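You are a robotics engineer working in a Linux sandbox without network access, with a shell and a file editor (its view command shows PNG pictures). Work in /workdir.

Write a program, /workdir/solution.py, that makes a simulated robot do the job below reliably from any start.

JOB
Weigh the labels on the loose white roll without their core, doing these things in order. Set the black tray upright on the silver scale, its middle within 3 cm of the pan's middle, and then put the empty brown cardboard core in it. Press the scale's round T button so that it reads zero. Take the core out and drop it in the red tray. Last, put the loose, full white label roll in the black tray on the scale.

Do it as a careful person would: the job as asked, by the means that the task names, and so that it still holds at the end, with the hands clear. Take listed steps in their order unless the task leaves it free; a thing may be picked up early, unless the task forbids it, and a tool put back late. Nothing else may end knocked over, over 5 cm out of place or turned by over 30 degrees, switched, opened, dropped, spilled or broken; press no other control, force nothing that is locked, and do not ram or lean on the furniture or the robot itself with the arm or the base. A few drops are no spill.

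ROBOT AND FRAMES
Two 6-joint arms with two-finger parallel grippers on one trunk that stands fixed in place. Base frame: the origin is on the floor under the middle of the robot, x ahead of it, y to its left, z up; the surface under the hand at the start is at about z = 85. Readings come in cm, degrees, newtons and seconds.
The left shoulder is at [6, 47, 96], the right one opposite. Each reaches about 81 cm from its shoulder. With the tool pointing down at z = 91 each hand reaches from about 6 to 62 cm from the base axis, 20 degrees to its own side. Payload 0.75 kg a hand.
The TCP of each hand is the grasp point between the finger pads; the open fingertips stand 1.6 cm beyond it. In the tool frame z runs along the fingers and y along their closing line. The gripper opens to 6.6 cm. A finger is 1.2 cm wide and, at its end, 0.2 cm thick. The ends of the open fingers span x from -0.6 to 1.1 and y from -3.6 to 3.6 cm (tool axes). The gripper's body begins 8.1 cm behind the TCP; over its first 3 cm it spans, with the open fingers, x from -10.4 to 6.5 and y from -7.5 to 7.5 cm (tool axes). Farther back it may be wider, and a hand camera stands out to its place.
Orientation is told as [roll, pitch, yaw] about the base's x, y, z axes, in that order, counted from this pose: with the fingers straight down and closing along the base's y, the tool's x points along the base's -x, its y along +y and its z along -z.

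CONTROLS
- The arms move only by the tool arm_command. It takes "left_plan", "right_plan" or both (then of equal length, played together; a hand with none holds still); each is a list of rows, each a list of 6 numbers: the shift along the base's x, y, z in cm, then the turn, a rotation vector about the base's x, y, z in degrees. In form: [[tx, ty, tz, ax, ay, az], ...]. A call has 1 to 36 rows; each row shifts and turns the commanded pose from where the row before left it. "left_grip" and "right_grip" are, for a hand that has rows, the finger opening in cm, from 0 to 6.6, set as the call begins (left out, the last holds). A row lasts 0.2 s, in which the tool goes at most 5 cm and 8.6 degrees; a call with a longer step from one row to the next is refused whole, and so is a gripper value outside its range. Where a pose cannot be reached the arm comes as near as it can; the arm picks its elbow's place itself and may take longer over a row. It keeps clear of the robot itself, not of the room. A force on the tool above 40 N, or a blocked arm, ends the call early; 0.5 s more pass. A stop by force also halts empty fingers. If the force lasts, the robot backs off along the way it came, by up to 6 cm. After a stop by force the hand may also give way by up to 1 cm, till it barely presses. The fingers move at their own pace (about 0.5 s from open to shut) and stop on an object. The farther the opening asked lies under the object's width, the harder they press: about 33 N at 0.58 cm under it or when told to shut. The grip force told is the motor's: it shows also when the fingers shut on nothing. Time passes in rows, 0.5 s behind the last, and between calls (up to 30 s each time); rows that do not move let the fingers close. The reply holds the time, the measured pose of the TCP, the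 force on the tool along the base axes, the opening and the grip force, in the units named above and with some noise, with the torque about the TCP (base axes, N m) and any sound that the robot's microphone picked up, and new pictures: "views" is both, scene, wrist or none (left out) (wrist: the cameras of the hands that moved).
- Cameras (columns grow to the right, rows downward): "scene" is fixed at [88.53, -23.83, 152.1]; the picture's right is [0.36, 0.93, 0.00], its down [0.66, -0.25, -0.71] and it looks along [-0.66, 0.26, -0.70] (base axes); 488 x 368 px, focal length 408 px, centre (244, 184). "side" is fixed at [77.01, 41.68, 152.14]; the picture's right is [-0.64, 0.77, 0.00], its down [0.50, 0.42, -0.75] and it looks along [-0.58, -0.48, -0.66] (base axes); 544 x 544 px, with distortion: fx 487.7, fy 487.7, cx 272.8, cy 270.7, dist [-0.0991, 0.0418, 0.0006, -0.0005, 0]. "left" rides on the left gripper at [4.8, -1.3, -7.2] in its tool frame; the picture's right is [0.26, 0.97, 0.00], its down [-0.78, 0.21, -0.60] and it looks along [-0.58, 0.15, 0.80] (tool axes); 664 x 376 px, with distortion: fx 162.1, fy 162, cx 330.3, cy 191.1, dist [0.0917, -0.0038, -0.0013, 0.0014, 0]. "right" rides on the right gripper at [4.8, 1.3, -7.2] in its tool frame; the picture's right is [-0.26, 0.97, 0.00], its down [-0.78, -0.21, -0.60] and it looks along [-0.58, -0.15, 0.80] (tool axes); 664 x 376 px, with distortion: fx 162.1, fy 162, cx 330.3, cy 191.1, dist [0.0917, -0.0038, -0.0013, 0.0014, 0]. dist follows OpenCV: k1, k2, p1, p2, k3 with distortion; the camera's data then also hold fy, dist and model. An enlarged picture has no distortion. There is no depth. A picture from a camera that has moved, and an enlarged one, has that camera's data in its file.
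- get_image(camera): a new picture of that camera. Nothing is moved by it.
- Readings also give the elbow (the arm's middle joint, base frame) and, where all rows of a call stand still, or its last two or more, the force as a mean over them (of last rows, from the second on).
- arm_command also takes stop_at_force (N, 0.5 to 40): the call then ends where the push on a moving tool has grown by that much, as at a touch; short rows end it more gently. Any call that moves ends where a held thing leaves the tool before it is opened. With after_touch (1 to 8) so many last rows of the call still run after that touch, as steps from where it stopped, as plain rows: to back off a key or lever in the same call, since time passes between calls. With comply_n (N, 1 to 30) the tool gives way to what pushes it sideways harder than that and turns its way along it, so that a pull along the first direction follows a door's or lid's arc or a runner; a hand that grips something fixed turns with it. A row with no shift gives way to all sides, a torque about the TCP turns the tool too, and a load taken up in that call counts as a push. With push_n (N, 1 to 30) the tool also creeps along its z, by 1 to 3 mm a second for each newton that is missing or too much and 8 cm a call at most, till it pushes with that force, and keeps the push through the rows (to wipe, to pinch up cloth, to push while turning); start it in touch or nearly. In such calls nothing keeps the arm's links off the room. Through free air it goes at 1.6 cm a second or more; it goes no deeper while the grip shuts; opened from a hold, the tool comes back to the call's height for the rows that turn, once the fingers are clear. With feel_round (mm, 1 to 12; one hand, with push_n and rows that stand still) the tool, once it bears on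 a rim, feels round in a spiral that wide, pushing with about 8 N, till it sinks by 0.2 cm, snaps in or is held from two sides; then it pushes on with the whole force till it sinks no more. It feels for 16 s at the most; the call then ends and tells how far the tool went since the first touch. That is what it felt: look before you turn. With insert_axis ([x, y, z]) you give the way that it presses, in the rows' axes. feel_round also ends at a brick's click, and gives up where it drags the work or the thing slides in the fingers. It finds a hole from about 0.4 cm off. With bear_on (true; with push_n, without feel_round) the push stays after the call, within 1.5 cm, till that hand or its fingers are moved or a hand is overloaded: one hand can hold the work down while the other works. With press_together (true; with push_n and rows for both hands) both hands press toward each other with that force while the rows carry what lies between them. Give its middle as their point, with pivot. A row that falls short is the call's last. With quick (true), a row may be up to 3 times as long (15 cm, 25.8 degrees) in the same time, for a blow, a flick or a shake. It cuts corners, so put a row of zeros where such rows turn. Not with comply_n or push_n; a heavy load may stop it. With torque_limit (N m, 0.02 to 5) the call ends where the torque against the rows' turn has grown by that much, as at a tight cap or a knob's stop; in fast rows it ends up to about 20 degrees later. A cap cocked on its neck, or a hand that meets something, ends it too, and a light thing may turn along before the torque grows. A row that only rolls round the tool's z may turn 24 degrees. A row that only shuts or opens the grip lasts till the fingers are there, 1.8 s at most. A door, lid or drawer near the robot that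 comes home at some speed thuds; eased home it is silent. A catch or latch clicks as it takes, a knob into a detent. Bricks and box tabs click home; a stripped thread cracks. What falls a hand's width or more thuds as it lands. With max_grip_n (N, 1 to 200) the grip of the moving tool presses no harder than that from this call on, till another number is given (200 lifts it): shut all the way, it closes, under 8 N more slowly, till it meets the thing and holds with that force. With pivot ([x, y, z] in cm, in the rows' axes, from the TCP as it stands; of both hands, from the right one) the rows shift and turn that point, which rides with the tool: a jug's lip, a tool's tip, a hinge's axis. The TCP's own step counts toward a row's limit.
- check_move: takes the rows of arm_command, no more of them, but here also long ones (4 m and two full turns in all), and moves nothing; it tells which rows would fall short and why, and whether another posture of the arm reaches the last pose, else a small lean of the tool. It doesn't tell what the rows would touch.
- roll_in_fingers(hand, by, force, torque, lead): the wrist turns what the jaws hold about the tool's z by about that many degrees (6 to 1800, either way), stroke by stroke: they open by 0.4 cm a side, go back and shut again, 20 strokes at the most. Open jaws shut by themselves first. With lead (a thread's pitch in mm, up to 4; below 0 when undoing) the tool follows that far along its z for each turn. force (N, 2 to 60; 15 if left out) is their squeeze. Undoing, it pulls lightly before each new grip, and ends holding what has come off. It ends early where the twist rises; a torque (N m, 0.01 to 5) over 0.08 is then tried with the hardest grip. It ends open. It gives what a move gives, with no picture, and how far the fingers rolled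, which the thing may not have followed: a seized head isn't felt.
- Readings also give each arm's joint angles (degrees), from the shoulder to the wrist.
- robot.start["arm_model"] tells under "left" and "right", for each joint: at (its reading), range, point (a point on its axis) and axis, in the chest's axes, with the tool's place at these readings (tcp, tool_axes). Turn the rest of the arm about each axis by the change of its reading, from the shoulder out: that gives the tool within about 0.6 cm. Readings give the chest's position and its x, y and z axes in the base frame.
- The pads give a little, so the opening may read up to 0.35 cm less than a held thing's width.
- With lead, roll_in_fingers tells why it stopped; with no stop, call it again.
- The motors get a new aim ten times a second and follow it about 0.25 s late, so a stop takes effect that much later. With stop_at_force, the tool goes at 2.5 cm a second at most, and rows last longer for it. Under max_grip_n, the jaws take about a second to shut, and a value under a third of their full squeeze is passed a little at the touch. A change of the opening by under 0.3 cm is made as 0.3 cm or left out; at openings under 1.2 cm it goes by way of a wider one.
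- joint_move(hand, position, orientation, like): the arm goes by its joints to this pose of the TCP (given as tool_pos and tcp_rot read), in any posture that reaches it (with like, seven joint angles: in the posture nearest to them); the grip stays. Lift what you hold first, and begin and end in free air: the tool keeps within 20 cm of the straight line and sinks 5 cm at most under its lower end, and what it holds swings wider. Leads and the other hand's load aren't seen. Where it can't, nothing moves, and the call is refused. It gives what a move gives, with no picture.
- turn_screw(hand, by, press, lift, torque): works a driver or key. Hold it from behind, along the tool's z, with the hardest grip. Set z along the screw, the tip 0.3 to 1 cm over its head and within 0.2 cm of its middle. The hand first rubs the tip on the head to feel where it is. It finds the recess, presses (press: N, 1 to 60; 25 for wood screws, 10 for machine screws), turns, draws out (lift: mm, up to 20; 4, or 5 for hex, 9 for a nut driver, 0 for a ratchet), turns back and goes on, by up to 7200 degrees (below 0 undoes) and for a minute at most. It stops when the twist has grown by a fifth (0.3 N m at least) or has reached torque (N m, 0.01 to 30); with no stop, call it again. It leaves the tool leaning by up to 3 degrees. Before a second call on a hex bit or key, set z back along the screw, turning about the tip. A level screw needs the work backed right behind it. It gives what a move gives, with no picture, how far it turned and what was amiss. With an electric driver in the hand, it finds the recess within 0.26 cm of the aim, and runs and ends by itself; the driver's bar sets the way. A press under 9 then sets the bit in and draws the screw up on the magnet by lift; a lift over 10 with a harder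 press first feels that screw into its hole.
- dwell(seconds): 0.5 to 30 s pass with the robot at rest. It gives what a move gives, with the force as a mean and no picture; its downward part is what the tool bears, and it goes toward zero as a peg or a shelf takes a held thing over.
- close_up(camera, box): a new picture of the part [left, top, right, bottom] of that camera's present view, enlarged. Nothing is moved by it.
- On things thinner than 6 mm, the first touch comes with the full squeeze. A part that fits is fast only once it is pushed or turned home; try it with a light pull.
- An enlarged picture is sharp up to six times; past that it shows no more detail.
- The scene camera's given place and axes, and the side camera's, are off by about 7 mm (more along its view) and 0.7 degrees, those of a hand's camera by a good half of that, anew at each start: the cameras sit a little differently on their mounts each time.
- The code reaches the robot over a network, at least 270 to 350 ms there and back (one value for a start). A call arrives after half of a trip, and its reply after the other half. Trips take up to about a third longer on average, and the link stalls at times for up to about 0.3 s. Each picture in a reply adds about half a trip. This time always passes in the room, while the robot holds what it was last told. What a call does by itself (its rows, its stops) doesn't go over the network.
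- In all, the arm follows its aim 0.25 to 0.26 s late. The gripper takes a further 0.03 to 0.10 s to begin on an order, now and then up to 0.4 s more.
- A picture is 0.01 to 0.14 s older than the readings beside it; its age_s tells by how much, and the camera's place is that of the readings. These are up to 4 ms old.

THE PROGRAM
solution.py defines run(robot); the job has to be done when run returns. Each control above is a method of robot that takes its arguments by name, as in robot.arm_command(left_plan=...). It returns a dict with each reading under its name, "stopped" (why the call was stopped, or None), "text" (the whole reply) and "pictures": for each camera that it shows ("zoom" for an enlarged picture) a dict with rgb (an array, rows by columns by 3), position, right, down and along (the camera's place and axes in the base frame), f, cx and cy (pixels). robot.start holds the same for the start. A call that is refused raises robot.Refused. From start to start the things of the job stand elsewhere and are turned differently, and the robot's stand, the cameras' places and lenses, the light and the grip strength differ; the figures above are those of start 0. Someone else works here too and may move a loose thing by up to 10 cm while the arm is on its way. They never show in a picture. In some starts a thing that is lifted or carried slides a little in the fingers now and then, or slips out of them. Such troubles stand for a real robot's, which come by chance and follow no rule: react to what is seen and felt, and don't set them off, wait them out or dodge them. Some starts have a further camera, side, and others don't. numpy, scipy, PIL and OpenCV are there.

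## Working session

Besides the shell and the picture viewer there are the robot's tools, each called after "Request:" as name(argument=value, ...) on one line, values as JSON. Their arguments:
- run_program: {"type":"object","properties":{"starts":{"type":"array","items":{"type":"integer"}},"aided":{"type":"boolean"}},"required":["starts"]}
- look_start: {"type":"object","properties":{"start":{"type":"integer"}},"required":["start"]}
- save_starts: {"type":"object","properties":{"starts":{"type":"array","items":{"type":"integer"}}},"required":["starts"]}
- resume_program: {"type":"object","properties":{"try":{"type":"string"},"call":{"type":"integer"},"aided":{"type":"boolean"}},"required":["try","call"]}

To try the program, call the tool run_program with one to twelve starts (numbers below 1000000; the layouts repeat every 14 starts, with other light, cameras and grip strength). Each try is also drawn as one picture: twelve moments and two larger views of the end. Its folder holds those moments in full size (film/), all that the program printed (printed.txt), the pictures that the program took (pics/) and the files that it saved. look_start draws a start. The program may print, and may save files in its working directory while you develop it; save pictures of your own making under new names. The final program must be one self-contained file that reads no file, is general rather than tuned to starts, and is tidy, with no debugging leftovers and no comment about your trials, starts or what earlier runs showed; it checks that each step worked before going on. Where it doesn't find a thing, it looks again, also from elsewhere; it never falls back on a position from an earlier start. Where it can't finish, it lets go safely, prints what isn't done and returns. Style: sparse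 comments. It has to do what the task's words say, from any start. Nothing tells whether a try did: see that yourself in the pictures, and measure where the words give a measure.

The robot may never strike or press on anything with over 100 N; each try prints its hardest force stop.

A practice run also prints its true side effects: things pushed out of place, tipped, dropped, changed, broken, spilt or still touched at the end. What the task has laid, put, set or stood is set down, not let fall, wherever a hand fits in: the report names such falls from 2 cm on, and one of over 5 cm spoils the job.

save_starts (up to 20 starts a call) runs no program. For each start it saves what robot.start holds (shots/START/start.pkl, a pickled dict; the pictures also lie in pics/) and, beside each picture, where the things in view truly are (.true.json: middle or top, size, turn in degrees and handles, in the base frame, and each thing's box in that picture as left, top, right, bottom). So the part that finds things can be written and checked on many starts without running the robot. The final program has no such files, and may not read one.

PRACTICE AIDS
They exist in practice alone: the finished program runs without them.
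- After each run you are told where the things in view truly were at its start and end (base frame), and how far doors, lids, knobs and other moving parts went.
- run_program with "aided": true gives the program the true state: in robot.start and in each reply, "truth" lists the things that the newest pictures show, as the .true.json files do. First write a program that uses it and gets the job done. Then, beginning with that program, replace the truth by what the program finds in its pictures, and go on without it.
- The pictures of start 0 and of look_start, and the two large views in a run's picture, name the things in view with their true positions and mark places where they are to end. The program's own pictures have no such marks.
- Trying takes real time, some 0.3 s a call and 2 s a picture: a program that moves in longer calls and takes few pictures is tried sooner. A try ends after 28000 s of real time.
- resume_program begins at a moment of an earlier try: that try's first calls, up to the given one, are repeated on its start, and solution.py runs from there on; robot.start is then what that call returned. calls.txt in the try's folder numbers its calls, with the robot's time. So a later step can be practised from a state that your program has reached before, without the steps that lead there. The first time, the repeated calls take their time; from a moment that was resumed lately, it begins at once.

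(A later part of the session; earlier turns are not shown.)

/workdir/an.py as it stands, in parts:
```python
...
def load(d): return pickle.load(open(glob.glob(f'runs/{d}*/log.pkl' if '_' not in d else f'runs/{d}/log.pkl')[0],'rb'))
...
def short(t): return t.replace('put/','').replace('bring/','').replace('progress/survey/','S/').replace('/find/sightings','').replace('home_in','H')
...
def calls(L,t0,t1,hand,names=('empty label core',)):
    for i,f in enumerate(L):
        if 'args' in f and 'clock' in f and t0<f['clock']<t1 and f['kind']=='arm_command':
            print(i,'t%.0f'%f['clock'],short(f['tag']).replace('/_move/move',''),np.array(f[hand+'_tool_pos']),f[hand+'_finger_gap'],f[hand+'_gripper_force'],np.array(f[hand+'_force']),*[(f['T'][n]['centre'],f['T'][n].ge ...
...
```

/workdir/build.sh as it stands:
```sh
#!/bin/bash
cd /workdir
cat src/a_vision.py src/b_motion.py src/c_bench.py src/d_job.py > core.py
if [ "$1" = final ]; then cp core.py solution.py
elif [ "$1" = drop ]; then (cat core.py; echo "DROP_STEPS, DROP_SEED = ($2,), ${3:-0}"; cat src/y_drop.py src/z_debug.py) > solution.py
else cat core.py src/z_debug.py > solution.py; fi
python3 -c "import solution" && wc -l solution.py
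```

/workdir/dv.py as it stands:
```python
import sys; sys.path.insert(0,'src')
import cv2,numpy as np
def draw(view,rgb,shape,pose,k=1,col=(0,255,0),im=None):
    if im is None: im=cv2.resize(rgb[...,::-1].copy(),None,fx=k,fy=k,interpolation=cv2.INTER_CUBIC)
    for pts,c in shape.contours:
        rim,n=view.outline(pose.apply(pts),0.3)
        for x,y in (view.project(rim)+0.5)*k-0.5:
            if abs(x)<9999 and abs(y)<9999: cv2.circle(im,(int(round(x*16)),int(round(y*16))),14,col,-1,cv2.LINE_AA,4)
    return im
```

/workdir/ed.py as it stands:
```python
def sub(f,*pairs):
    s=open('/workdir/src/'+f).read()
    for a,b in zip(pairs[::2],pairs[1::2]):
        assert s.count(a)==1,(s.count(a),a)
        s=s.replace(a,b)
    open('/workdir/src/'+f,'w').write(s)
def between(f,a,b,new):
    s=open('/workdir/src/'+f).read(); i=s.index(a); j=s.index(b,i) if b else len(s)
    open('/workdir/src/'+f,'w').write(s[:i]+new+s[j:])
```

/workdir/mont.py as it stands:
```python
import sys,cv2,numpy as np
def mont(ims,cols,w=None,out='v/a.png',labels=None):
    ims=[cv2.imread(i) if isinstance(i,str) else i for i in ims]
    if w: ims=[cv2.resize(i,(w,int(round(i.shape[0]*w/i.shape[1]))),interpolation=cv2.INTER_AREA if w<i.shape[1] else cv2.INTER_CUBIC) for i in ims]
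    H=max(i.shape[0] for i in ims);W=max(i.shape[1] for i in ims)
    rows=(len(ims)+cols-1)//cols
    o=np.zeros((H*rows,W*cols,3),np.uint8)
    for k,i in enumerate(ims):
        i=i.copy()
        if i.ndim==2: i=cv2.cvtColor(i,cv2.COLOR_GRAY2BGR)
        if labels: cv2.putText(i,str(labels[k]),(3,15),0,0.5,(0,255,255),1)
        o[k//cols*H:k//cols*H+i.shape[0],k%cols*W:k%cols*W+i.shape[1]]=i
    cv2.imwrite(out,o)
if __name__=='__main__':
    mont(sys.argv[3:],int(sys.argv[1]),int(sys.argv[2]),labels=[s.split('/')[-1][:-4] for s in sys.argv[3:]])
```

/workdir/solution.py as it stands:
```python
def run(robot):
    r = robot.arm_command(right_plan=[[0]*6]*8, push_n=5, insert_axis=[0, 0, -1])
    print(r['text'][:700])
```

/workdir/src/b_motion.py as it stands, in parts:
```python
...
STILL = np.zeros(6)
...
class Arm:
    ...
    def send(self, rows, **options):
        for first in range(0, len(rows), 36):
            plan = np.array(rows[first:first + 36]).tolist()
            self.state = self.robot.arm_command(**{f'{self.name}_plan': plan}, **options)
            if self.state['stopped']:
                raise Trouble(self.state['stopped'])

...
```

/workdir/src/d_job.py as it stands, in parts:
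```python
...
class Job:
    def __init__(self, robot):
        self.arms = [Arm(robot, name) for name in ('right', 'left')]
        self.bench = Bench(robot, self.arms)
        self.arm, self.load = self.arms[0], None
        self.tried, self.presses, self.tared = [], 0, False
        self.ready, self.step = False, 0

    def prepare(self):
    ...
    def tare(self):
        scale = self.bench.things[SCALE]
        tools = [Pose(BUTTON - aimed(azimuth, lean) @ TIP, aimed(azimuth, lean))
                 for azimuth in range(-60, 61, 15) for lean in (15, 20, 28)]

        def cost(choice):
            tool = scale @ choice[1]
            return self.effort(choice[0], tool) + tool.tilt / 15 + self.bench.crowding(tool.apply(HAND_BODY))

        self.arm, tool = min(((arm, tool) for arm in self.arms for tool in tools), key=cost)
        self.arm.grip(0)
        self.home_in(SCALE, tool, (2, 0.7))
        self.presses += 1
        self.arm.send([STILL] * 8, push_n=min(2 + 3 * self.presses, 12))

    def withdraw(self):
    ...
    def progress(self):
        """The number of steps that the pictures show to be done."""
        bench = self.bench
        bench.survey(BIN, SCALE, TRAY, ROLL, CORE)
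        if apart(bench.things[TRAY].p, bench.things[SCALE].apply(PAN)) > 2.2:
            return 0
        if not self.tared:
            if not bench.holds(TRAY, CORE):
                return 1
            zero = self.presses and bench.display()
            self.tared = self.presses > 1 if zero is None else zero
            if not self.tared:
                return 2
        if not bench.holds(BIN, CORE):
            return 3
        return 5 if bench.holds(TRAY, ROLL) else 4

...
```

Request:
resume_program(try="018_start41", call=103)

```text
start 41: the program ran to its end; ended at 147 s after 1 calls; force stops 1, the hardest at 40 N; side effects: scale tare is still touched; picture: runs/019_start41/film.png
truly, at the start (base frame, cm): weighing tray middle [40.7, 30.8, 86.1], turned -137.0 degrees; parts scale pan top [54.8, 5.0, 86.8], turned -90.0 degrees; empty label core middle [47.0, -22.5, 86.3], turned 136.0 degrees; parts scale tare button middle [44.4, -0.5, 86.9], slid to -0.0 (shut 0.0, open 0.2); reject tray middle [34.0, -9.0, 86.1], turned -90.0 degrees; spare label roll middle [39.5, 18.0, 86.3], turned -173.0 degrees; 1000 microfarad 16 volt radial capacitor middle [34.0, -9.0, 86.0], turned 8.0 degrees; 1000 microfarad 16 volt radial capacitor middle [34.0, -6.4, 86.0], turned 0.0 degrees; 1000 microfarad 16 volt radial capacitor middle [34.0, -11.6, 86.0], turned 16.0 degrees; tester cover middle [56.4, -12.8, 92.0], turned to -0.0 degrees (shut 0.0, open 100.0); tester start key middle [55.8, -21.5, 90.2], slid to -0.0 (shut 0.0, open 0.2); parts scale middle [53.0, 5.0, 85.9], turned -90.0 degrees; tester switch middle [55.5, -26.3, 90.8], slid to 0.0 (shut 0.0, open 1.4); printer switch middle [58.3, 21.7, 91.3], slid to 0.0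 (shut 0.0, open 1.4); print key middle [58.1, 28.5, 90.7], slid to -0.0 (shut 0.0, open 0.2); tester dial middle [61.8, -22.5, 90.9], turned to 0.0 degrees (shut 0.0, open 120.0)
truly, at the end (base frame, cm): weighing tray middle [55.6, 6.1, 87.9], turned -140.0 degrees; parts scale pan top [54.8, 5.0, 86.8], turned -90.0 degrees; empty label core middle [55.8, 6.4, 88.5], turned 113.0 degrees; parts scale tare button middle [44.4, -0.5, 86.7], slid to 0.2 (shut 0.0, open 0.2); reject tray middle [34.0, -9.0, 86.1], turned -90.0 degrees; spare label roll middle [39.5, 18.0, 86.3], turned -173.0 degrees; parts scale middle [53.0, 5.0, 85.9], turned -90.0 degrees; 1000 microfarad 16 volt radial capacitor middle [34.0, -6.4, 86.0], turned 0.0 degrees; 1000 microfarad 16 volt radial capacitor middle [34.0, -9.0, 86.0], turned 8.0 degrees; 1000 microfarad 16 volt radial capacitor middle [34.0, -11.6, 86.0], turned 16.0 degrees; tester cover middle [56.4, -12.8, 92.0], turned to -0.0 degrees (shut 0.0, open 100.0); tester start key middle [55.8, -21.5, 90.2], slid to -0.0 (shut 0.0, open 0.2); capacitor tester middle [61.0, -19.0, 90.0], turned -90.0 degrees; printer switch middle [58.3, 21.7, 91.3], slid to 0.0 (shut 0.0, open 1.4); tester dial middle [61.8, -22.5, 90.9], turned to 0.0 degrees (shut 0.0, open 120.0); tester switch middle [55.5, -26.3, 90.8], slid to 0.0 (shut 0.0, open 1.4)
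truly, parts that move: parts scale tare button slides from 0 (shut) to 2 (open) mm: -0 at the start, -0 to 2 on the way, 2 at the end; tester cover turns from 0 (shut) to 100 (open) degrees: -0 at the start, -0 to -0 on the way, -0 at the end; tester start key slides from 0 (shut) to 2 (open) mm: -0 at the start, -0 to -0 on the way, -0 at the end; tester switch slides from 0 (shut) to 14 (open) mm: 0 at the start, 0 to 0 on the way, 0 at the end; printer switch slides from 0 (shut) to 14 (open) mm: 0 at the start, 0 to 0 on the way, 0 at the end; print key slides from 0 (shut) to 2 (open) mm: -0 at the start, -0 to -0 on the way, -0 at the end; tester dial turns from 0 (shut) to 120 (open) degrees: 0 at the start, 0 to 0 on the way, 0 at the end; printer lid turns from 0 (shut) to 100 (open) degrees: -0 at the start, -0 to -0 on the way, -0 at the end
clock: 146.7
left_tool_pos: [23.65, 33.21, 104.27]
left_tcp_rot: [1.1, -5.7, -20.4]
left_force: [0.3, 0.3, 0.1]
left_mean force: [-0.04, 0.27, 0.14]
left_torque: [0.04, 0.02, -0.01]
left_finger_gap: 2.19
left_gripper_force: 0.0
left_joint angles: [40.7, -29.0, 0.0, 120.9, -3.0, 83.2, 20.5]
left_elbow: [-1.09, 53.09, 125.1]
right_tool_pos: [44.56, 0.04, 88.61]
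right_tcp_rot: [-3.0, -24.4, 47.1]
right_force: [0.2, -0.1, 10.5]
right_mean force: [-1.65, -1.17, 7.51]
right_torque: [-0.17, 0.25, -0.03]
right_finger_gap: 0.0
right_gripper_force: 23.8
right_joint angles: [52.3, 40.1, 0.0, 66.0, -6.6, 50.1, 9.0]
right_elbow: [20.6, -28.1, 115.1]
right joints allow a turn about the tool's z of: [160.0
```

```bash
cd /workdir && python3 - <<'E'
from an import *
from collections import Counter
C=Counter()
for d in sorted(glob.glob('runs/01[4-8]_*/log.pkl')):
    L=pickle.load(open(d,'rb'))
    for f in L:
        if f['kind']=='arm_command' and ('push_n' in f['args'] or 'heard' in f['text']):
            C[(short(f['tag'])[:28],'push_n' in f['args'],str(f.get('heard')), str([l for l in f['text'].split('\n') if 'heard' in l]))]+=1
for k,v in C.items(): print(k,v)
E
```

```text
('tare', True, 'click', "['heard: click']") 38
```

```bash
cd /workdir && python3 - <<'E'
from ed import *
sub('d_job.py',
"""        self.arm.send([STILL] * 8, push_n=min(2 + 3 * self.presses, 12))
""","""        self.arm.send([STILL] * 8, push_n=min(2 + 3 * self.presses, 12), insert_axis=[0, 0, -1])
        self.clicked = 'click' in (self.arm.state.get('heard') or '')
""",
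"""        self.tried, self.presses, self.tared = [], 0, False
        self.ready, self.step = False, 0
""","""        self.ready, self.step, self.tried = False, 0, []
        self.presses, self.clicked, self.tared = 0, False, False
""",
"self.tared = self.presses > 1 if zero is None else zero","self.tared = self.clicked if zero is None else zero")
E
./build.sh; python3 - <<'E'
from an import *
L=load('018_start41'); print(repr(L[226]['heard']), L[224].get('heard','absent'))
E
```

```text
1058 solution.py
'click' absent
```

```bash
cd /workdir && python3 - <<'E'
from an import *
for d,a,b in (('017_start27',203,216),('017_start36',222,238),('018_start40',205,218)):
    print(d); L=load(d); calls(L,a,b,'left',('spare label roll',))
E
grep -h "left the tool" -B1 runs/01[0-8]_*/printed.txt | grep plan | cut -c1-40
```

```text
017_start27
343 t203 pick/view/picture [39.62 17.53 87.68] 6.6 0.0 [-8.3  7.3  3.6] ([39.5, 18.0, 86.3], 0)
345 t206 pick/grip [39.68 17.42 87.64] 4.67 19.2 [-6.9  6.6  1.4] ([39.6, 18.1, 86.3], 0)
346 t209 carry/settle [39.72 17.31 90.93] 1.87 0.1 [ 0.5 -0.6  0.1] ([39.5, 17.7, 86.3], 0)
348 t210 withdraw/release/grip [39.69 17.28 90.93] 2.45 0.1 [-0.9 -1.   0.3] ([39.5, 17.7, 86.3], 0)
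349 t212 withdraw/park [38.93 18.17 93.06] 2.45 0.0 [ 6.6 -6.6 -5.3] ([39.5, 17.7, 86.3], 0)
351 t214 withdraw/park [ 36.66  20.54 100.65] 2.45 0.1 [-0.9 -1.7 -9.6] ([39.5, 17.7, 86.3], 0)
353 t216 withdraw/park [ 24.11  32.85 104.2 ] 2.45 0.2 [ 7.  -7.2  4.7] ([39.5, 17.7, 86.3], 0)
017_start36
502 t223 pick/H/view/picture [24.06 11.92 90.35] 6.56 0.0 [-3.5 12.3  1.6] ([24.4, 10.8, 86.3], 0)
504 t225 pick/H/settle [24.73 11.14 87.44] 6.56 0.0 [-5.7 12.2  2.5] ([24.4, 10.8, 86.3], 0)
506 t226 pick/view/picture [24.8  11.09 87.39] 6.56 0.1 [-5.8 11.6  3.7] ([24.4, 10.8, 86.3], 0)
508 t229 pick/grip [24.98 10.9  87.53] 4.56 18.0 [-1.5  6.6  2. ] ([24.6, 10.9, 86.3], 0)
509 t231 carry/settle [24.73 11.18 89.95] 4.56 17.4 [ -0.1   1.3 -10.8] ([24.3, 11.2, 88.8], 1)
511 t233 carry [26.3   9.66 90.69] 0.0 20.0 [ 1.  -0.1  1. ] ([24.2, 10.9, 86.3], 0)
513 t235 withdraw/release/grip [26.19  9.62 90.67] 0.61 0.1 [-1.6  1.7 -0.5] ([24.2, 10.9, 86.3], 0)
514 t236 withdraw/park [25.27 10.56 93.69] 0.61 0.1 [  0.6   1.5 -10.8] ([24.2, 10.9, 86.3], 0)
018_start40
299 t206 pick/settle [31.7  27.65 87.6 ] 6.6 0.1 [1.8 1.6 2.5] ([32.1, 28.3, 86.3], 0)
301 t208 pick/grip [31.63 27.68 87.51] 4.51 21.4 [0.1 2.6 3.5] ([32.1, 28.2, 86.3], 0)
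302 t210 carry/settle [31.82 27.55 90.63] 4.6 0.2 [  0.4   0.4 -10.1] ([32.2, 28.1, 89.3], 1)
304 t211 carry [32.11 27.14 91.19] 0.0 16.9 [ 0.2 -3.3  1.7] ([32.6, 28.3, 86.3], 0)
306 t213 withdraw/release/grip [32.11 27.15 91.19] 0.6 0.0 [ 3.  -1.2  1. ] ([32.6, 28.3, 86.3], 0)
307 t215 withdraw/park [30.34 27.74 94.19] 0.6 0.1 [  3.3   0.9 -10.6] ([32.6, 28.3, 86.3], 0)
309 t216 withdraw/park [ 26.18  29.   102.12] 0.6 0.0 [ 2.6 -2.2 -8.9] ([32.6, 28.3, 86.3], 0)
  plan label roll left az -60 lean 35 tw
  plan core right az 90 lean 21 twist -4
  plan label roll left az -15 lean 28 tw
  plan label roll left az -45 lean 28 tw
  plan label roll left az -45 lean 28 tw
  plan label roll left az -45 lean 28 tw
  plan label roll left az -15 lean 42 tw
```

```bash
cd /workdir && ./build.sh final && awk 'length>120{print FILENAME": "FNR": "length}' solution.py; (python3 -m pyflakes solution.py; python3 -m pycodestyle --max-line-length=120 solution.py) 2>&1 | head; python3 - <<'E'
import re,ast
s=open('/workdir/solution.py').read()
t=ast.parse(s)
names=[n.name for n in ast.walk(t) if isinstance(n,(ast.FunctionDef,ast.ClassDef))]+[x.id for n in t.body if isinstance(n,ast.Assign) for g in n.targets for x in ast.walk(g) if isinstance(x,ast.Name)]
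print([n for n in names if len(re.findall(r'\b'+n+r'\b',s))<2])
print([m for m in re.findall(r"^            '(\w+)':",s,re.M) if s.count("'"+m+"'")<2])
E
grep -n "#" solution.py
```

```text
996 solution.py
python3.13: No module named pyflakes
python3.13: No module named pycodestyle
['run', '__matmul__']
[]
19:# Geometry
155:# Pictures
346:    # The roll's hole is brown like the core, but it has cream labels round it.
381:# Arms
525:# Keeping track of the things
687:        # Glare can wash out one of two contours.
725:# The job
827:        # Only a thing that stands level on the expected surface tells how hand and camera differ.
```

Request:
run_program(starts=[110,111,104,1013,2004,3005,4006,5007,6008,7009,8010,9011])

```text
start 110: the program ran to its end; ended at 275 s after 186 calls; force stops 0; side effects: none; picture: runs/020_start110/film.png
truly, at the start (base frame, cm): weighing tray middle [33.8, 12.6, 86.1], turned 136.0 degrees; parts scale pan top [54.8, 5.0, 86.8], turned -90.0 degrees; empty label core middle [45.6, -22.6, 86.3], turned 33.0 degrees; parts scale tare button middle [44.4, -0.5, 86.9], slid to -0.0 (shut 0.0, open 0.2); reject tray middle [34.0, -9.0, 86.1], turned -90.0 degrees; spare label roll middle [32.1, 28.3, 86.3], turned -10.0 degrees; 1000 microfarad 16 volt radial capacitor middle [34.0, -11.6, 86.0], turned 16.0 degrees; 1000 microfarad 16 volt radial capacitor middle [34.0, -9.0, 86.0], turned 8.0 degrees; 1000 microfarad 16 volt radial capacitor middle [34.0, -6.4, 86.0], turned 0.0 degrees; parts scale middle [53.0, 5.0, 85.9], turned -90.0 degrees; printer switch middle [58.3, 21.7, 91.3], slid to 0.0 (shut 0.0, open 1.4); print key middle [58.1, 28.5, 90.7], slid to -0.0 (shut 0.0, open 0.2); tester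 cover middle [56.4, -12.8, 92.0], turned to -0.0 degrees (shut 0.0, open 100.0); label printer middle [61.1, 25.0, 87.7], turned -90.0 degrees; tester start key middle [55.8, -21.5, 90.2], slid to -0.0 (shut 0.0, open 0.2); tester switch middle [55.5, -26.3, 90.8], slid to 0.0 (shut 0.0, open 1.4)
truly, at the end (base frame, cm): weighing tray middle [54.3, 5.4, 87.9], turned 149.0 degrees; parts scale pan top [54.8, 5.0, 86.8], turned -90.0 degrees; empty label core middle [31.8, -5.4, 87.2], turned 57.0 degrees; parts scale tare button middle [44.4, -0.5, 86.9], slid to -0.0 (shut 0.0, open 0.2); reject tray middle [34.0, -9.0, 86.1], turned -90.0 degrees; spare label roll middle [54.3, 5.5, 88.5], turned -21.0 degrees; 1000 microfarad 16 volt radial capacitor middle [34.0, -11.6, 86.0], turned 16.0 degrees; 1000 microfarad 16 volt radial capacitor middle [34.0, -9.0, 86.0], turned 8.0 degrees; 1000 microfarad 16 volt radial capacitor middle [34.0, -6.4, 86.0], turned 0.0 degrees; tester switch middle [55.5, -26.3, 90.8], slid to 0.0 (shut 0.0, open 1.4); tester start key middle [55.8, -21.5, 90.2], slid to -0.0 (shut 0.0, open 0.2); print key middle [58.1, 28.5, 90.7], slid to -0.0 (shut 0.0, open 0.2); printer switch middle [58.3, 21.7, 91.3], slid to 0.0 (shut 0.0, open 1.4); tester cover middle [56.4, -12.8, 92.0], turned to -0.0 degrees (shut 0.0, open 100.0); tester dial middle [61.8, -22.5, 90.9], turned to 0.0 degrees (shut 0.0, open 120.0); label printer middle [61.1, 25.0, 87.7], turned -90.0 degrees
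truly, parts that move: parts scale tare button slides from 0 (shut) to 2 (open) mm: -0 at the start, -0 to 2 on the way, -0 at the end; printer switch slides from 0 (shut) to 14 (open) mm: 0 at the start, 0 to 0 on the way, 0 at the end; print key slides from 0 (shut) to 2 (open) mm: -0 at the start, -0 to -0 on the way, -0 at the end; tester cover turns from 0 (shut) to 100 (open) degrees: -0 at the start, -0 to -0 on the way, -0 at the end; tester start key slides from 0 (shut) to 2 (open) mm: -0 at the start, -0 to -0 on the way, -0 at the end; tester switch slides from 0 (shut) to 14 (open) mm: 0 at the start, 0 to 0 on the way, 0 at the end; printer lid turns from 0 (shut) to 100 (open) degrees: -0 at the start, -0 to -0 on the way, -0 at the end; tester dial turns from 0 (shut) to 120 (open) degrees: 0 at the start, 0 to 0 on the way, 0 at the end
Next: set the black tray on the scale
Trouble: the black tray is not where it was expected
Next: set the black tray on the scale
Next: put the core in the black tray
Next: zero the scale
Next: drop the core in the red tray
Next: put the label roll in the black tray
Done: the scale shows the weight of the labels without their core.

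start 111: the program ran to its end; ended at 283 s after 201 calls; force stops 1, the hardest at 42 N; side effects: none; picture: runs/020_start111/film.png
truly, at the start (base frame, cm): weighing tray middle [40.7, 30.8, 86.1], turned -137.0 degrees; parts scale pan top [54.8, 5.0, 86.8], turned -90.0 degrees; empty label core middle [47.0, -22.5, 86.3], turned 136.0 degrees; parts scale tare button middle [44.4, -0.5, 86.9], slid to -0.0 (shut 0.0, open 0.2); reject tray middle [34.0, -9.0, 86.1], turned -90.0 degrees; spare label roll middle [39.5, 18.0, 86.3], turned -173.0 degrees; 1000 microfarad 16 volt radial capacitor middle [34.0, -11.6, 86.0], turned 16.0 degrees; 1000 microfarad 16 volt radial capacitor middle [34.0, -9.0, 86.0], turned 8.0 degrees; 1000 microfarad 16 volt radial capacitor middle [34.0, -6.4, 86.0], turned 0.0 degrees; tester cover middle [56.4, -12.8, 92.0], turned to -0.0 degrees (shut 0.0, open 100.0); tester start key middle [55.8, -21.5, 90.2], slid to -0.0 (shut 0.0, open 0.2); tester switch middle [55.5, -26.3, 90.8], slid to 0.0 (shut 0.0, open 1.4); parts scale middle [53.0, 5.0, 85.9], turned -90.0 degrees; printer switch middle [58.3, 21.7, 91.3], slid to 0.0 (shut 0.0, open 1.4); tester dial middle [61.8, -22.5, 90.9], turned to 0.0 degrees (shut 0.0, open 120.0); capacitor tester middle [61.0, -19.0, 90.0], turned -90.0 degrees
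truly, at the end (base frame, cm): weighing tray middle [54.9, 5.9, 87.9], turned -121.0 degrees; parts scale pan top [54.8, 5.0, 86.8], turned -90.0 degrees; empty label core middle [36.2, -12.7, 87.2], turned 166.0 degrees; parts scale tare button middle [44.4, -0.5, 86.9], slid to -0.0 (shut 0.0, open 0.2); reject tray middle [34.0, -9.0, 86.1], turned -90.0 degrees; spare label roll middle [54.9, 6.2, 88.5], turned -173.0 degrees; 1000 microfarad 16 volt radial capacitor middle [33.9, -11.6, 86.0], turned 17.0 degrees; 1000 microfarad 16 volt radial capacitor middle [34.0, -9.0, 86.0], turned 8.0 degrees; 1000 microfarad 16 volt radial capacitor middle [34.0, -6.4, 86.0], turned 0.0 degrees; tester switch middle [55.5, -26.3, 90.8], slid to 0.0 (shut 0.0, open 1.4); tester start key middle [55.8, -21.5, 90.2], slid to -0.0 (shut 0.0, open 0.2); print key middle [58.1, 28.5, 90.7], slid to -0.0 (shut 0.0, open 0.2); printer switch middle [58.3, 21.7, 91.3], slid to 0.0 (shut 0.0, open 1.4); tester cover middle [56.4, -12.8, 92.0], turned to -0.0 degrees (shut 0.0, open 100.0); tester dial middle [61.8, -22.5, 90.9], turned to 0.0 degrees (shut 0.0, open 120.0); label printer middle [61.1, 25.0, 87.7], turned -90.0 degrees
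truly, parts that move: parts scale tare button slides from 0 (shut) to 2 (open) mm: -0 at the start, -0 to 2 on the way, -0 at the end; tester cover turns from 0 (shut) to 100 (open) degrees: -0 at the start, -0 to -0 on the way, -0 at the end; tester start key slides from 0 (shut) to 2 (open) mm: -0 at the start, -0 to -0 on the way, -0 at the end; tester switch slides from 0 (shut) to 14 (open) mm: 0 at the start, 0 to 0 on the way, 0 at the end; printer switch slides from 0 (shut) to 14 (open) mm: 0 at the start, 0 to 0 on the way, 0 at the end; tester dial turns from 0 (shut) to 120 (open) degrees: 0 at the start, 0 to 0 on the way, 0 at the end; print key slides from 0 (shut) to 2 (open) mm: -0 at the start, -0 to -0 on the way, -0 at the end; printer lid turns from 0 (shut) to 100 (open) degrees: -0 at the start, -0 to -0 on the way, -0 at the end
Next: set the black tray on the scale
Trouble: stopped in row 3 (left hand): the force on the tool passed its limit at 42 N (the readings are from after the stop); the commanded pose is now the measured one
Next: set the black tray on the scale
Next: put the core in the black tray
Next: zero the scale
Next: drop the core in the red tray
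Next: put the label roll in the black tray
Done: the scale shows the weight of the labels without their core.

start 104: the program ran to its end; ended at 243 s after 148 calls; force stops 0; side effects: none; picture: runs/020_start104/film.png
truly, at the start (base frame, cm): weighing tray middle [40.2, 25.4, 86.1], turned -34.0 degrees; parts scale pan top [54.8, -5.0, 86.8], turned -90.0 degrees; empty label core middle [41.6, -30.4, 86.3], turned -34.0 degrees; parts scale tare button middle [44.4, -10.5, 86.9], slid to -0.0 (shut 0.0, open 0.2); reject tray middle [34.0, -19.0, 86.1], turned -90.0 degrees; spare label roll middle [34.3, 5.6, 86.3], turned -70.0 degrees; 1000 microfarad 16 volt radial capacitor middle [34.0, -16.4, 86.0], turned 0.0 degrees; 1000 microfarad 16 volt radial capacitor middle [34.0, -19.0, 86.0], turned 8.0 degrees; 1000 microfarad 16 volt radial capacitor middle [34.0, -21.6, 86.0], turned 16.0 degrees; tester cover middle [56.4, -22.8, 92.0], turned to -0.0 degrees (shut 0.0, open 100.0); printer switch middle [58.3, 11.7, 91.3], slid to 0.0 (shut 0.0, open 1.4); parts scale middle [53.0, -5.0, 85.9], turned -90.0 degrees; tester start key middle [55.8, -31.5, 90.2], slid to -0.0 (shut 0.0, open 0.2); print key middle [58.1, 18.5, 90.7], slid to -0.0 (shut 0.0, open 0.2); tester switch middle [55.5, -36.3, 90.8], slid to 0.0 (shut 0.0, open 1.4); tester dial middle [61.8, -32.5, 90.9], turned to 0.0 degrees (shut 0.0, open 120.0)
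truly, at the end (base frame, cm): weighing tray middle [55.9, -5.6, 87.9], turned -111.0 degrees; parts scale pan top [54.8, -5.0, 86.8], turned -90.0 degrees; empty label core middle [32.0, -16.2, 87.2], turned 2.0 degrees; parts scale tare button middle [44.4, -10.5, 86.9], slid to -0.0 (shut 0.0, open 0.2); reject tray middle [34.0, -19.0, 86.1], turned -90.0 degrees; spare label roll middle [55.9, -5.8, 88.5], turned -93.0 degrees; 1000 microfarad 16 volt radial capacitor middle [34.0, -21.6, 86.0], turned 16.0 degrees; 1000 microfarad 16 volt radial capacitor middle [34.0, -19.0, 86.0], turned 8.0 degrees; 1000 microfarad 16 volt radial capacitor middle [34.0, -16.7, 86.0], turned 0.0 degrees; tester switch middle [55.5, -36.3, 90.8], slid to 0.0 (shut 0.0, open 1.4); tester start key middle [55.8, -31.5, 90.2], slid to -0.0 (shut 0.0, open 0.2); tester cover middle [56.4, -22.8, 92.0], turned to -0.0 degrees (shut 0.0, open 100.0); print key middle [58.1, 18.5, 90.7], slid to -0.0 (shut 0.0, open 0.2); tester dial middle [61.8, -32.5, 90.9], turned to 0.0 degrees (shut 0.0, open 120.0); capacitor tester middle [61.0, -29.0, 90.0], turned -90.0 degrees; lot card middle [57.0, 52.0, 85.0], turned -90.0 degrees
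truly, parts that move: parts scale tare button slides from 0 (shut) to 2 (open) mm: -0 at the start, -0 to 2 on the way, -0 at the end; tester cover turns from 0 (shut) to 100 (open) degrees: -0 at the start, -0 to -0 on the way, -0 at the end; printer switch slides from 0 (shut) to 14 (open) mm: 0 at the start, 0 to 0 on the way, 0 at the end; tester start key slides from 0 (shut) to 2 (open) mm: -0 at the start, -0 to -0 on the way, -0 at the end; print key slides from 0 (shut) to 2 (open) mm: -0 at the start, -0 to -0 on the way, -0 at the end; tester switch slides from 0 (shut) to 14 (open) mm: 0 at the start, 0 to 0 on the way, 0 at the end; tester dial turns from 0 (shut) to 120 (open) degrees: 0 at the start, 0 to 0 on the way, 0 at the end; printer lid turns from 0 (shut) to 100 (open) degrees: -0 at the start, -0 to -0 on the way, -0 at the end
Next: set the black tray on the scale
Next: put the core in the black tray
Next: zero the scale
Next: drop the core in the red tray
Next: put the label roll in the black tray
Done: the scale shows the weight of the labels without their core.

start 1013: the program ran to its end; ended at 218 s after 144 calls; force stops 0; side effects: none; picture: runs/020_start1013/film.png
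truly, at the start (base frame, cm): weighing tray middle [34.4, 19.8, 86.1], turned -136.0 degrees; parts scale pan top [49.8, 0.0, 86.8], turned -90.0 degrees; empty label core middle [31.4, -25.5, 86.3], turned -26.0 degrees; parts scale tare button middle [39.4, -5.5, 86.9], slid to -0.0 (shut 0.0, open 0.2); reject tray middle [29.0, -14.0, 86.1], turned -90.0 degrees; spare label roll middle [23.3, 2.0, 86.3], turned 105.0 degrees; 1000 microfarad 16 volt radial capacitor middle [29.0, -16.6, 86.0], turned 16.0 degrees; 1000 microfarad 16 volt radial capacitor middle [29.0, -14.0, 86.0], turned 8.0 degrees; 1000 microfarad 16 volt radial capacitor middle [29.0, -11.4, 86.0], turned 0.0 degrees; tester cover middle [51.4, -17.8, 92.0], turned to -0.0 degrees (shut 0.0, open 100.0); tester start key middle [50.8, -26.5, 90.2], slid to -0.0 (shut 0.0, open 0.2); tester switch middle [50.5, -31.3, 90.8], slid to 0.0 (shut 0.0, open 1.4); parts scale middle [48.0, 0.0, 85.9], turned -90.0 degrees; printer switch middle [53.3, 16.7, 91.3], slid to 0.0 (shut 0.0, open 1.4); tester dial middle [56.8, -27.5, 90.9], turned to 0.0 degrees (shut 0.0, open 120.0); capacitor tester middle [56.0, -24.0, 90.0], turned -90.0 degrees
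truly, at the end (base frame, cm): weighing tray middle [49.7, 0.4, 87.9], turned -130.0 degrees; parts scale pan top [49.8, 0.0, 86.8], turned -90.0 degrees; empty label core middle [26.9, -10.3, 87.2], turned -28.0 degrees; parts scale tare button middle [39.4, -5.5, 86.9], slid to -0.0 (shut 0.0, open 0.2); reject tray middle [29.0, -14.0, 86.1], turned -90.0 degrees; spare label roll middle [49.8, 0.5, 88.5], turned 125.0 degrees; 1000 microfarad 16 volt radial capacitor middle [29.0, -16.6, 86.0], turned 16.0 degrees; 1000 microfarad 16 volt radial capacitor middle [29.0, -14.0, 86.0], turned 8.0 degrees; 1000 microfarad 16 volt radial capacitor middle [29.0, -11.4, 86.0], turned 0.0 degrees; tester switch middle [50.5, -31.3, 90.8], slid to 0.0 (shut 0.0, open 1.4); tester start key middle [50.8, -26.5, 90.2], slid to -0.0 (shut 0.0, open 0.2); tester cover middle [51.4, -17.8, 92.0], turned to -0.0 degrees (shut 0.0, open 100.0); print key middle [53.1, 23.5, 90.7], slid to -0.0 (shut 0.0, open 0.2); tester dial middle [56.8, -27.5, 90.9], turned to 0.0 degrees (shut 0.0, open 120.0); printer switch middle [53.3, 16.7, 91.3], slid to 0.0 (shut 0.0, open 1.4); capacitor tester middle [56.0, -24.0, 90.0], turned -90.0 degrees
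truly, parts that move: parts scale tare button slides from 0 (shut) to 2 (open) mm: -0 at the start, -0 to 2 on the way, -0 at the end; tester cover turns from 0 (shut) to 100 (open) degrees: -0 at the start, -0 to -0 on the way, -0 at the end; tester start key slides from 0 (shut) to 2 (open) mm: -0 at the start, -0 to -0 on the way, -0 at the end; tester switch slides from 0 (shut) to 14 (open) mm: 0 at the start, 0 to 0 on the way, 0 at the end; printer switch slides from 0 (shut) to 14 (open) mm: 0 at the start, 0 to 0 on the way, 0 at the end; tester dial turns from 0 (shut) to 120 (open) degrees: 0 at the start, 0 to 0 on the way, 0 at the end; print key slides from 0 (shut) to 2 (open) mm: -0 at the start, -0 to -0 on the way, -0 at the end; printer lid turns from 0 (shut) to 100 (open) degrees: -0 at the start, -0 to -0 on the way, -0 at the end
Next: set the black tray on the scale
Next: put the core in the black tray
Next: zero the scale
Next: drop the core in the red tray
Next: put the label roll in the black tray
Done: the scale shows the weight of the labels without their core.

start 2004: the program ran to its end; ended at 253 s after 162 calls; force stops 0; side effects: none; picture: runs/020_start2004/film.png
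truly, at the start (base frame, cm): weighing tray middle [36.6, 25.6, 86.1], turned -135.0 degrees; parts scale pan top [49.8, 0.0, 86.8], turned -90.0 degrees; empty label core middle [42.8, -18.1, 86.3], turned -62.0 degrees; parts scale tare button middle [39.4, -5.5, 86.9], slid to -0.0 (shut 0.0, open 0.2); reject tray middle [29.0, -14.0, 86.1], turned -90.0 degrees; spare label roll middle [31.9, 3.2, 86.3], turned -54.0 degrees; 1000 microfarad 16 volt radial capacitor middle [29.0, -16.6, 86.0], turned 16.0 degrees; 1000 microfarad 16 volt radial capacitor middle [29.0, -14.0, 86.0], turned 8.0 degrees; 1000 microfarad 16 volt radial capacitor middle [29.0, -11.4, 86.0], turned 0.0 degrees; tester cover middle [51.4, -17.8, 92.0], turned to -0.0 degrees (shut 0.0, open 100.0); tester start key middle [50.8, -26.5, 90.2], slid to -0.0 (shut 0.0, open 0.2); tester switch middle [50.5, -31.3, 90.8], slid to 0.0 (shut 0.0, open 1.4); parts scale middle [48.0, 0.0, 85.9], turned -90.0 degrees; printer switch middle [53.3, 16.7, 91.3], slid to 0.0 (shut 0.0, open 1.4); tester dial middle [56.8, -27.5, 90.9], turned to 0.0 degrees (shut 0.0, open 120.0); capacitor tester middle [56.0, -24.0, 90.0], turned -90.0 degrees
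truly, at the end (base frame, cm): weighing tray middle [50.2, 0.2, 87.9], turned -141.0 degrees; parts scale pan top [49.8, 0.0, 86.8], turned -90.0 degrees; empty label core middle [26.8, -10.3, 87.2], turned -63.0 degrees; parts scale tare button middle [39.4, -5.5, 86.9], slid to -0.0 (shut 0.0, open 0.2); reject tray middle [29.0, -14.0, 86.1], turned -90.0 degrees; spare label roll middle [51.2, 1.2, 88.5], turned -58.0 degrees; 1000 microfarad 16 volt radial capacitor middle [29.0, -16.6, 86.0], turned 16.0 degrees; 1000 microfarad 16 volt radial capacitor middle [29.0, -14.0, 86.0], turned 8.0 degrees; 1000 microfarad 16 volt radial capacitor middle [28.5, -11.0, 86.0], turned 0.0 degrees; tester switch middle [50.5, -31.3, 90.8], slid to 0.0 (shut 0.0, open 1.4); tester start key middle [50.8, -26.5, 90.2], slid to -0.0 (shut 0.0, open 0.2); print key middle [53.1, 23.5, 90.7], slid to -0.0 (shut 0.0, open 0.2); tester cover middle [51.4, -17.8, 92.0], turned to -0.0 degrees (shut 0.0, open 100.0); tester dial middle [56.8, -27.5, 90.9], turned to 0.0 degrees (shut 0.0, open 120.0); printer switch middle [53.3, 16.7, 91.3], slid to 0.0 (shut 0.0, open 1.4); capacitor tester middle [56.0, -24.0, 90.0], turned -90.0 degrees
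truly, parts that move: parts scale tare button slides from 0 (shut) to 2 (open) mm: -0 at the start, -0 to 2 on the way, -0 at the end; tester cover turns from 0 (shut) to 100 (open) degrees: -0 at the start, -0 to -0 on the way, -0 at the end; tester start key slides from 0 (shut) to 2 (open) mm: -0 at the start, -0 to -0 on the way, -0 at the end; tester switch slides from 0 (shut) to 14 (open) mm: 0 at the start, 0 to 0 on the way, 0 at the end; printer switch slides from 0 (shut) to 14 (open) mm: 0 at the start, 0 to 0 on the way, 0 at the end; tester dial turns from 0 (shut) to 120 (open) degrees: 0 at the start, 0 to 0 on the way, 0 at the end; print key slides from 0 (shut) to 2 (open) mm: -0 at the start, -0 to -0 on the way, -0 at the end; printer lid turns from 0 (shut) to 100 (open) degrees: -0 at the start, -0 to -0 on the way, -0 at the end
Next: set the black tray on the scale
Next: put the core in the black tray
Next: zero the scale
Next: drop the core in the red tray
Next: put the label roll in the black tray
Done: the scale shows the weight of the labels without their core.

start 3005: the program ran to its end; ended at 232 s after 157 calls; force stops 0; side effects: none; picture: runs/020_start3005/film.png
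truly, at the start (base frame, cm): weighing tray middle [38.0, 18.0, 86.1], turned -90.0 degrees; parts scale pan top [49.8, 0.0, 86.8], turned -90.0 degrees; empty label core middle [33.8, -23.8, 86.3], turned -58.0 degrees; parts scale tare button middle [39.4, -5.5, 86.9], slid to -0.0 (shut 0.0, open 0.2); reject tray middle [29.0, -14.0, 86.1], turned -90.0 degrees; spare label roll middle [29.9, 21.5, 86.3], turned -100.0 degrees; 1000 microfarad 16 volt radial capacitor middle [29.0, -16.6, 86.0], turned 16.0 degrees; 1000 microfarad 16 volt radial capacitor middle [29.0, -14.0, 86.0], turned 8.0 degrees; 1000 microfarad 16 volt radial capacitor middle [29.0, -11.4, 86.0], turned 0.0 degrees; tester cover middle [51.4, -17.8, 92.0], turned to -0.0 degrees (shut 0.0, open 100.0); printer switch middle [53.3, 16.7, 91.3], slid to 0.0 (shut 0.0, open 1.4); tester start key middle [50.8, -26.5, 90.2], slid to -0.0 (shut 0.0, open 0.2); print key middle [53.1, 23.5, 90.7], slid to -0.0 (shut 0.0, open 0.2); parts scale middle [48.0, 0.0, 85.9], turned -90.0 degrees; tester switch middle [50.5, -31.3, 90.8], slid to 0.0 (shut 0.0, open 1.4); label printer middle [56.1, 20.0, 87.7], turned -90.0 degrees
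truly, at the end (base frame, cm): weighing tray middle [50.0, -0.5, 87.9], turned -120.0 degrees; parts scale pan top [49.8, 0.0, 86.8], turned -90.0 degrees; empty label core middle [31.2, -16.7, 86.7], turned -3.0 degrees; parts scale tare button middle [39.4, -5.5, 86.9], slid to -0.0 (shut 0.0, open 0.2); reject tray middle [29.0, -14.0, 86.1], turned -90.0 degrees; spare label roll middle [49.9, 0.1, 88.5], turned -110.0 degrees; 1000 microfarad 16 volt radial capacitor middle [28.7, -16.5, 86.1], turned 18.0 degrees; 1000 microfarad 16 volt radial capacitor middle [29.0, -14.0, 86.1], turned 8.0 degrees; 1000 microfarad 16 volt radial capacitor middle [29.0, -11.4, 86.1], turned 0.0 degrees; tester switch middle [50.5, -31.3, 90.8], slid to 0.0 (shut 0.0, open 1.4); tester start key middle [50.8, -26.5, 90.2], slid to -0.0 (shut 0.0, open 0.2); print key middle [53.1, 23.5, 90.7], slid to -0.0 (shut 0.0, open 0.2); tester cover middle [51.4, -17.8, 92.0], turned to -0.0 degrees (shut 0.0, open 100.0); tester dial middle [56.8, -27.5, 90.9], turned to 0.0 degrees (shut 0.0, open 120.0); printer switch middle [53.3, 16.7, 91.3], slid to 0.0 (shut 0.0, open 1.4); capacitor tester middle [56.0, -24.0, 90.0], turned -90.0 degrees
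truly, parts that move: parts scale tare button slides from 0 (shut) to 2 (open) mm: -0 at the start, -0 to 2 on the way, -0 at the end; tester cover turns from 0 (shut) to 100 (open) degrees: -0 at the start, -0 to -0 on the way, -0 at the end; printer switch slides from 0 (shut) to 14 (open) mm: 0 at the start, 0 to 0 on the way, 0 at the end; tester start key slides from 0 (shut) to 2 (open) mm: -0 at the start, -0 to -0 on the way, -0 at the end; print key slides from 0 (shut) to 2 (open) mm: -0 at the start, -0 to -0 on the way, -0 at the end; tester switch slides from 0 (shut) to 14 (open) mm: 0 at the start, 0 to 0 on the way, 0 at the end; printer lid turns from 0 (shut) to 100 (open) degrees: -0 at the start, -0 to -0 on the way, -0 at the end; tester dial turns from 0 (shut) to 120 (open) degrees: 0 at the start, 0 to 0 on the way, 0 at the end
Next: set the black tray on the scale
Next: put the core in the black tray
Next: zero the scale
Next: drop the core in the red tray
Next: put the label roll in the black tray
Done: the scale shows the weight of the labels without their core.

start 4006: the program ran to its end; ended at 257 s after 167 calls; force stops 0; side effects: none; picture: runs/020_start4006/film.png
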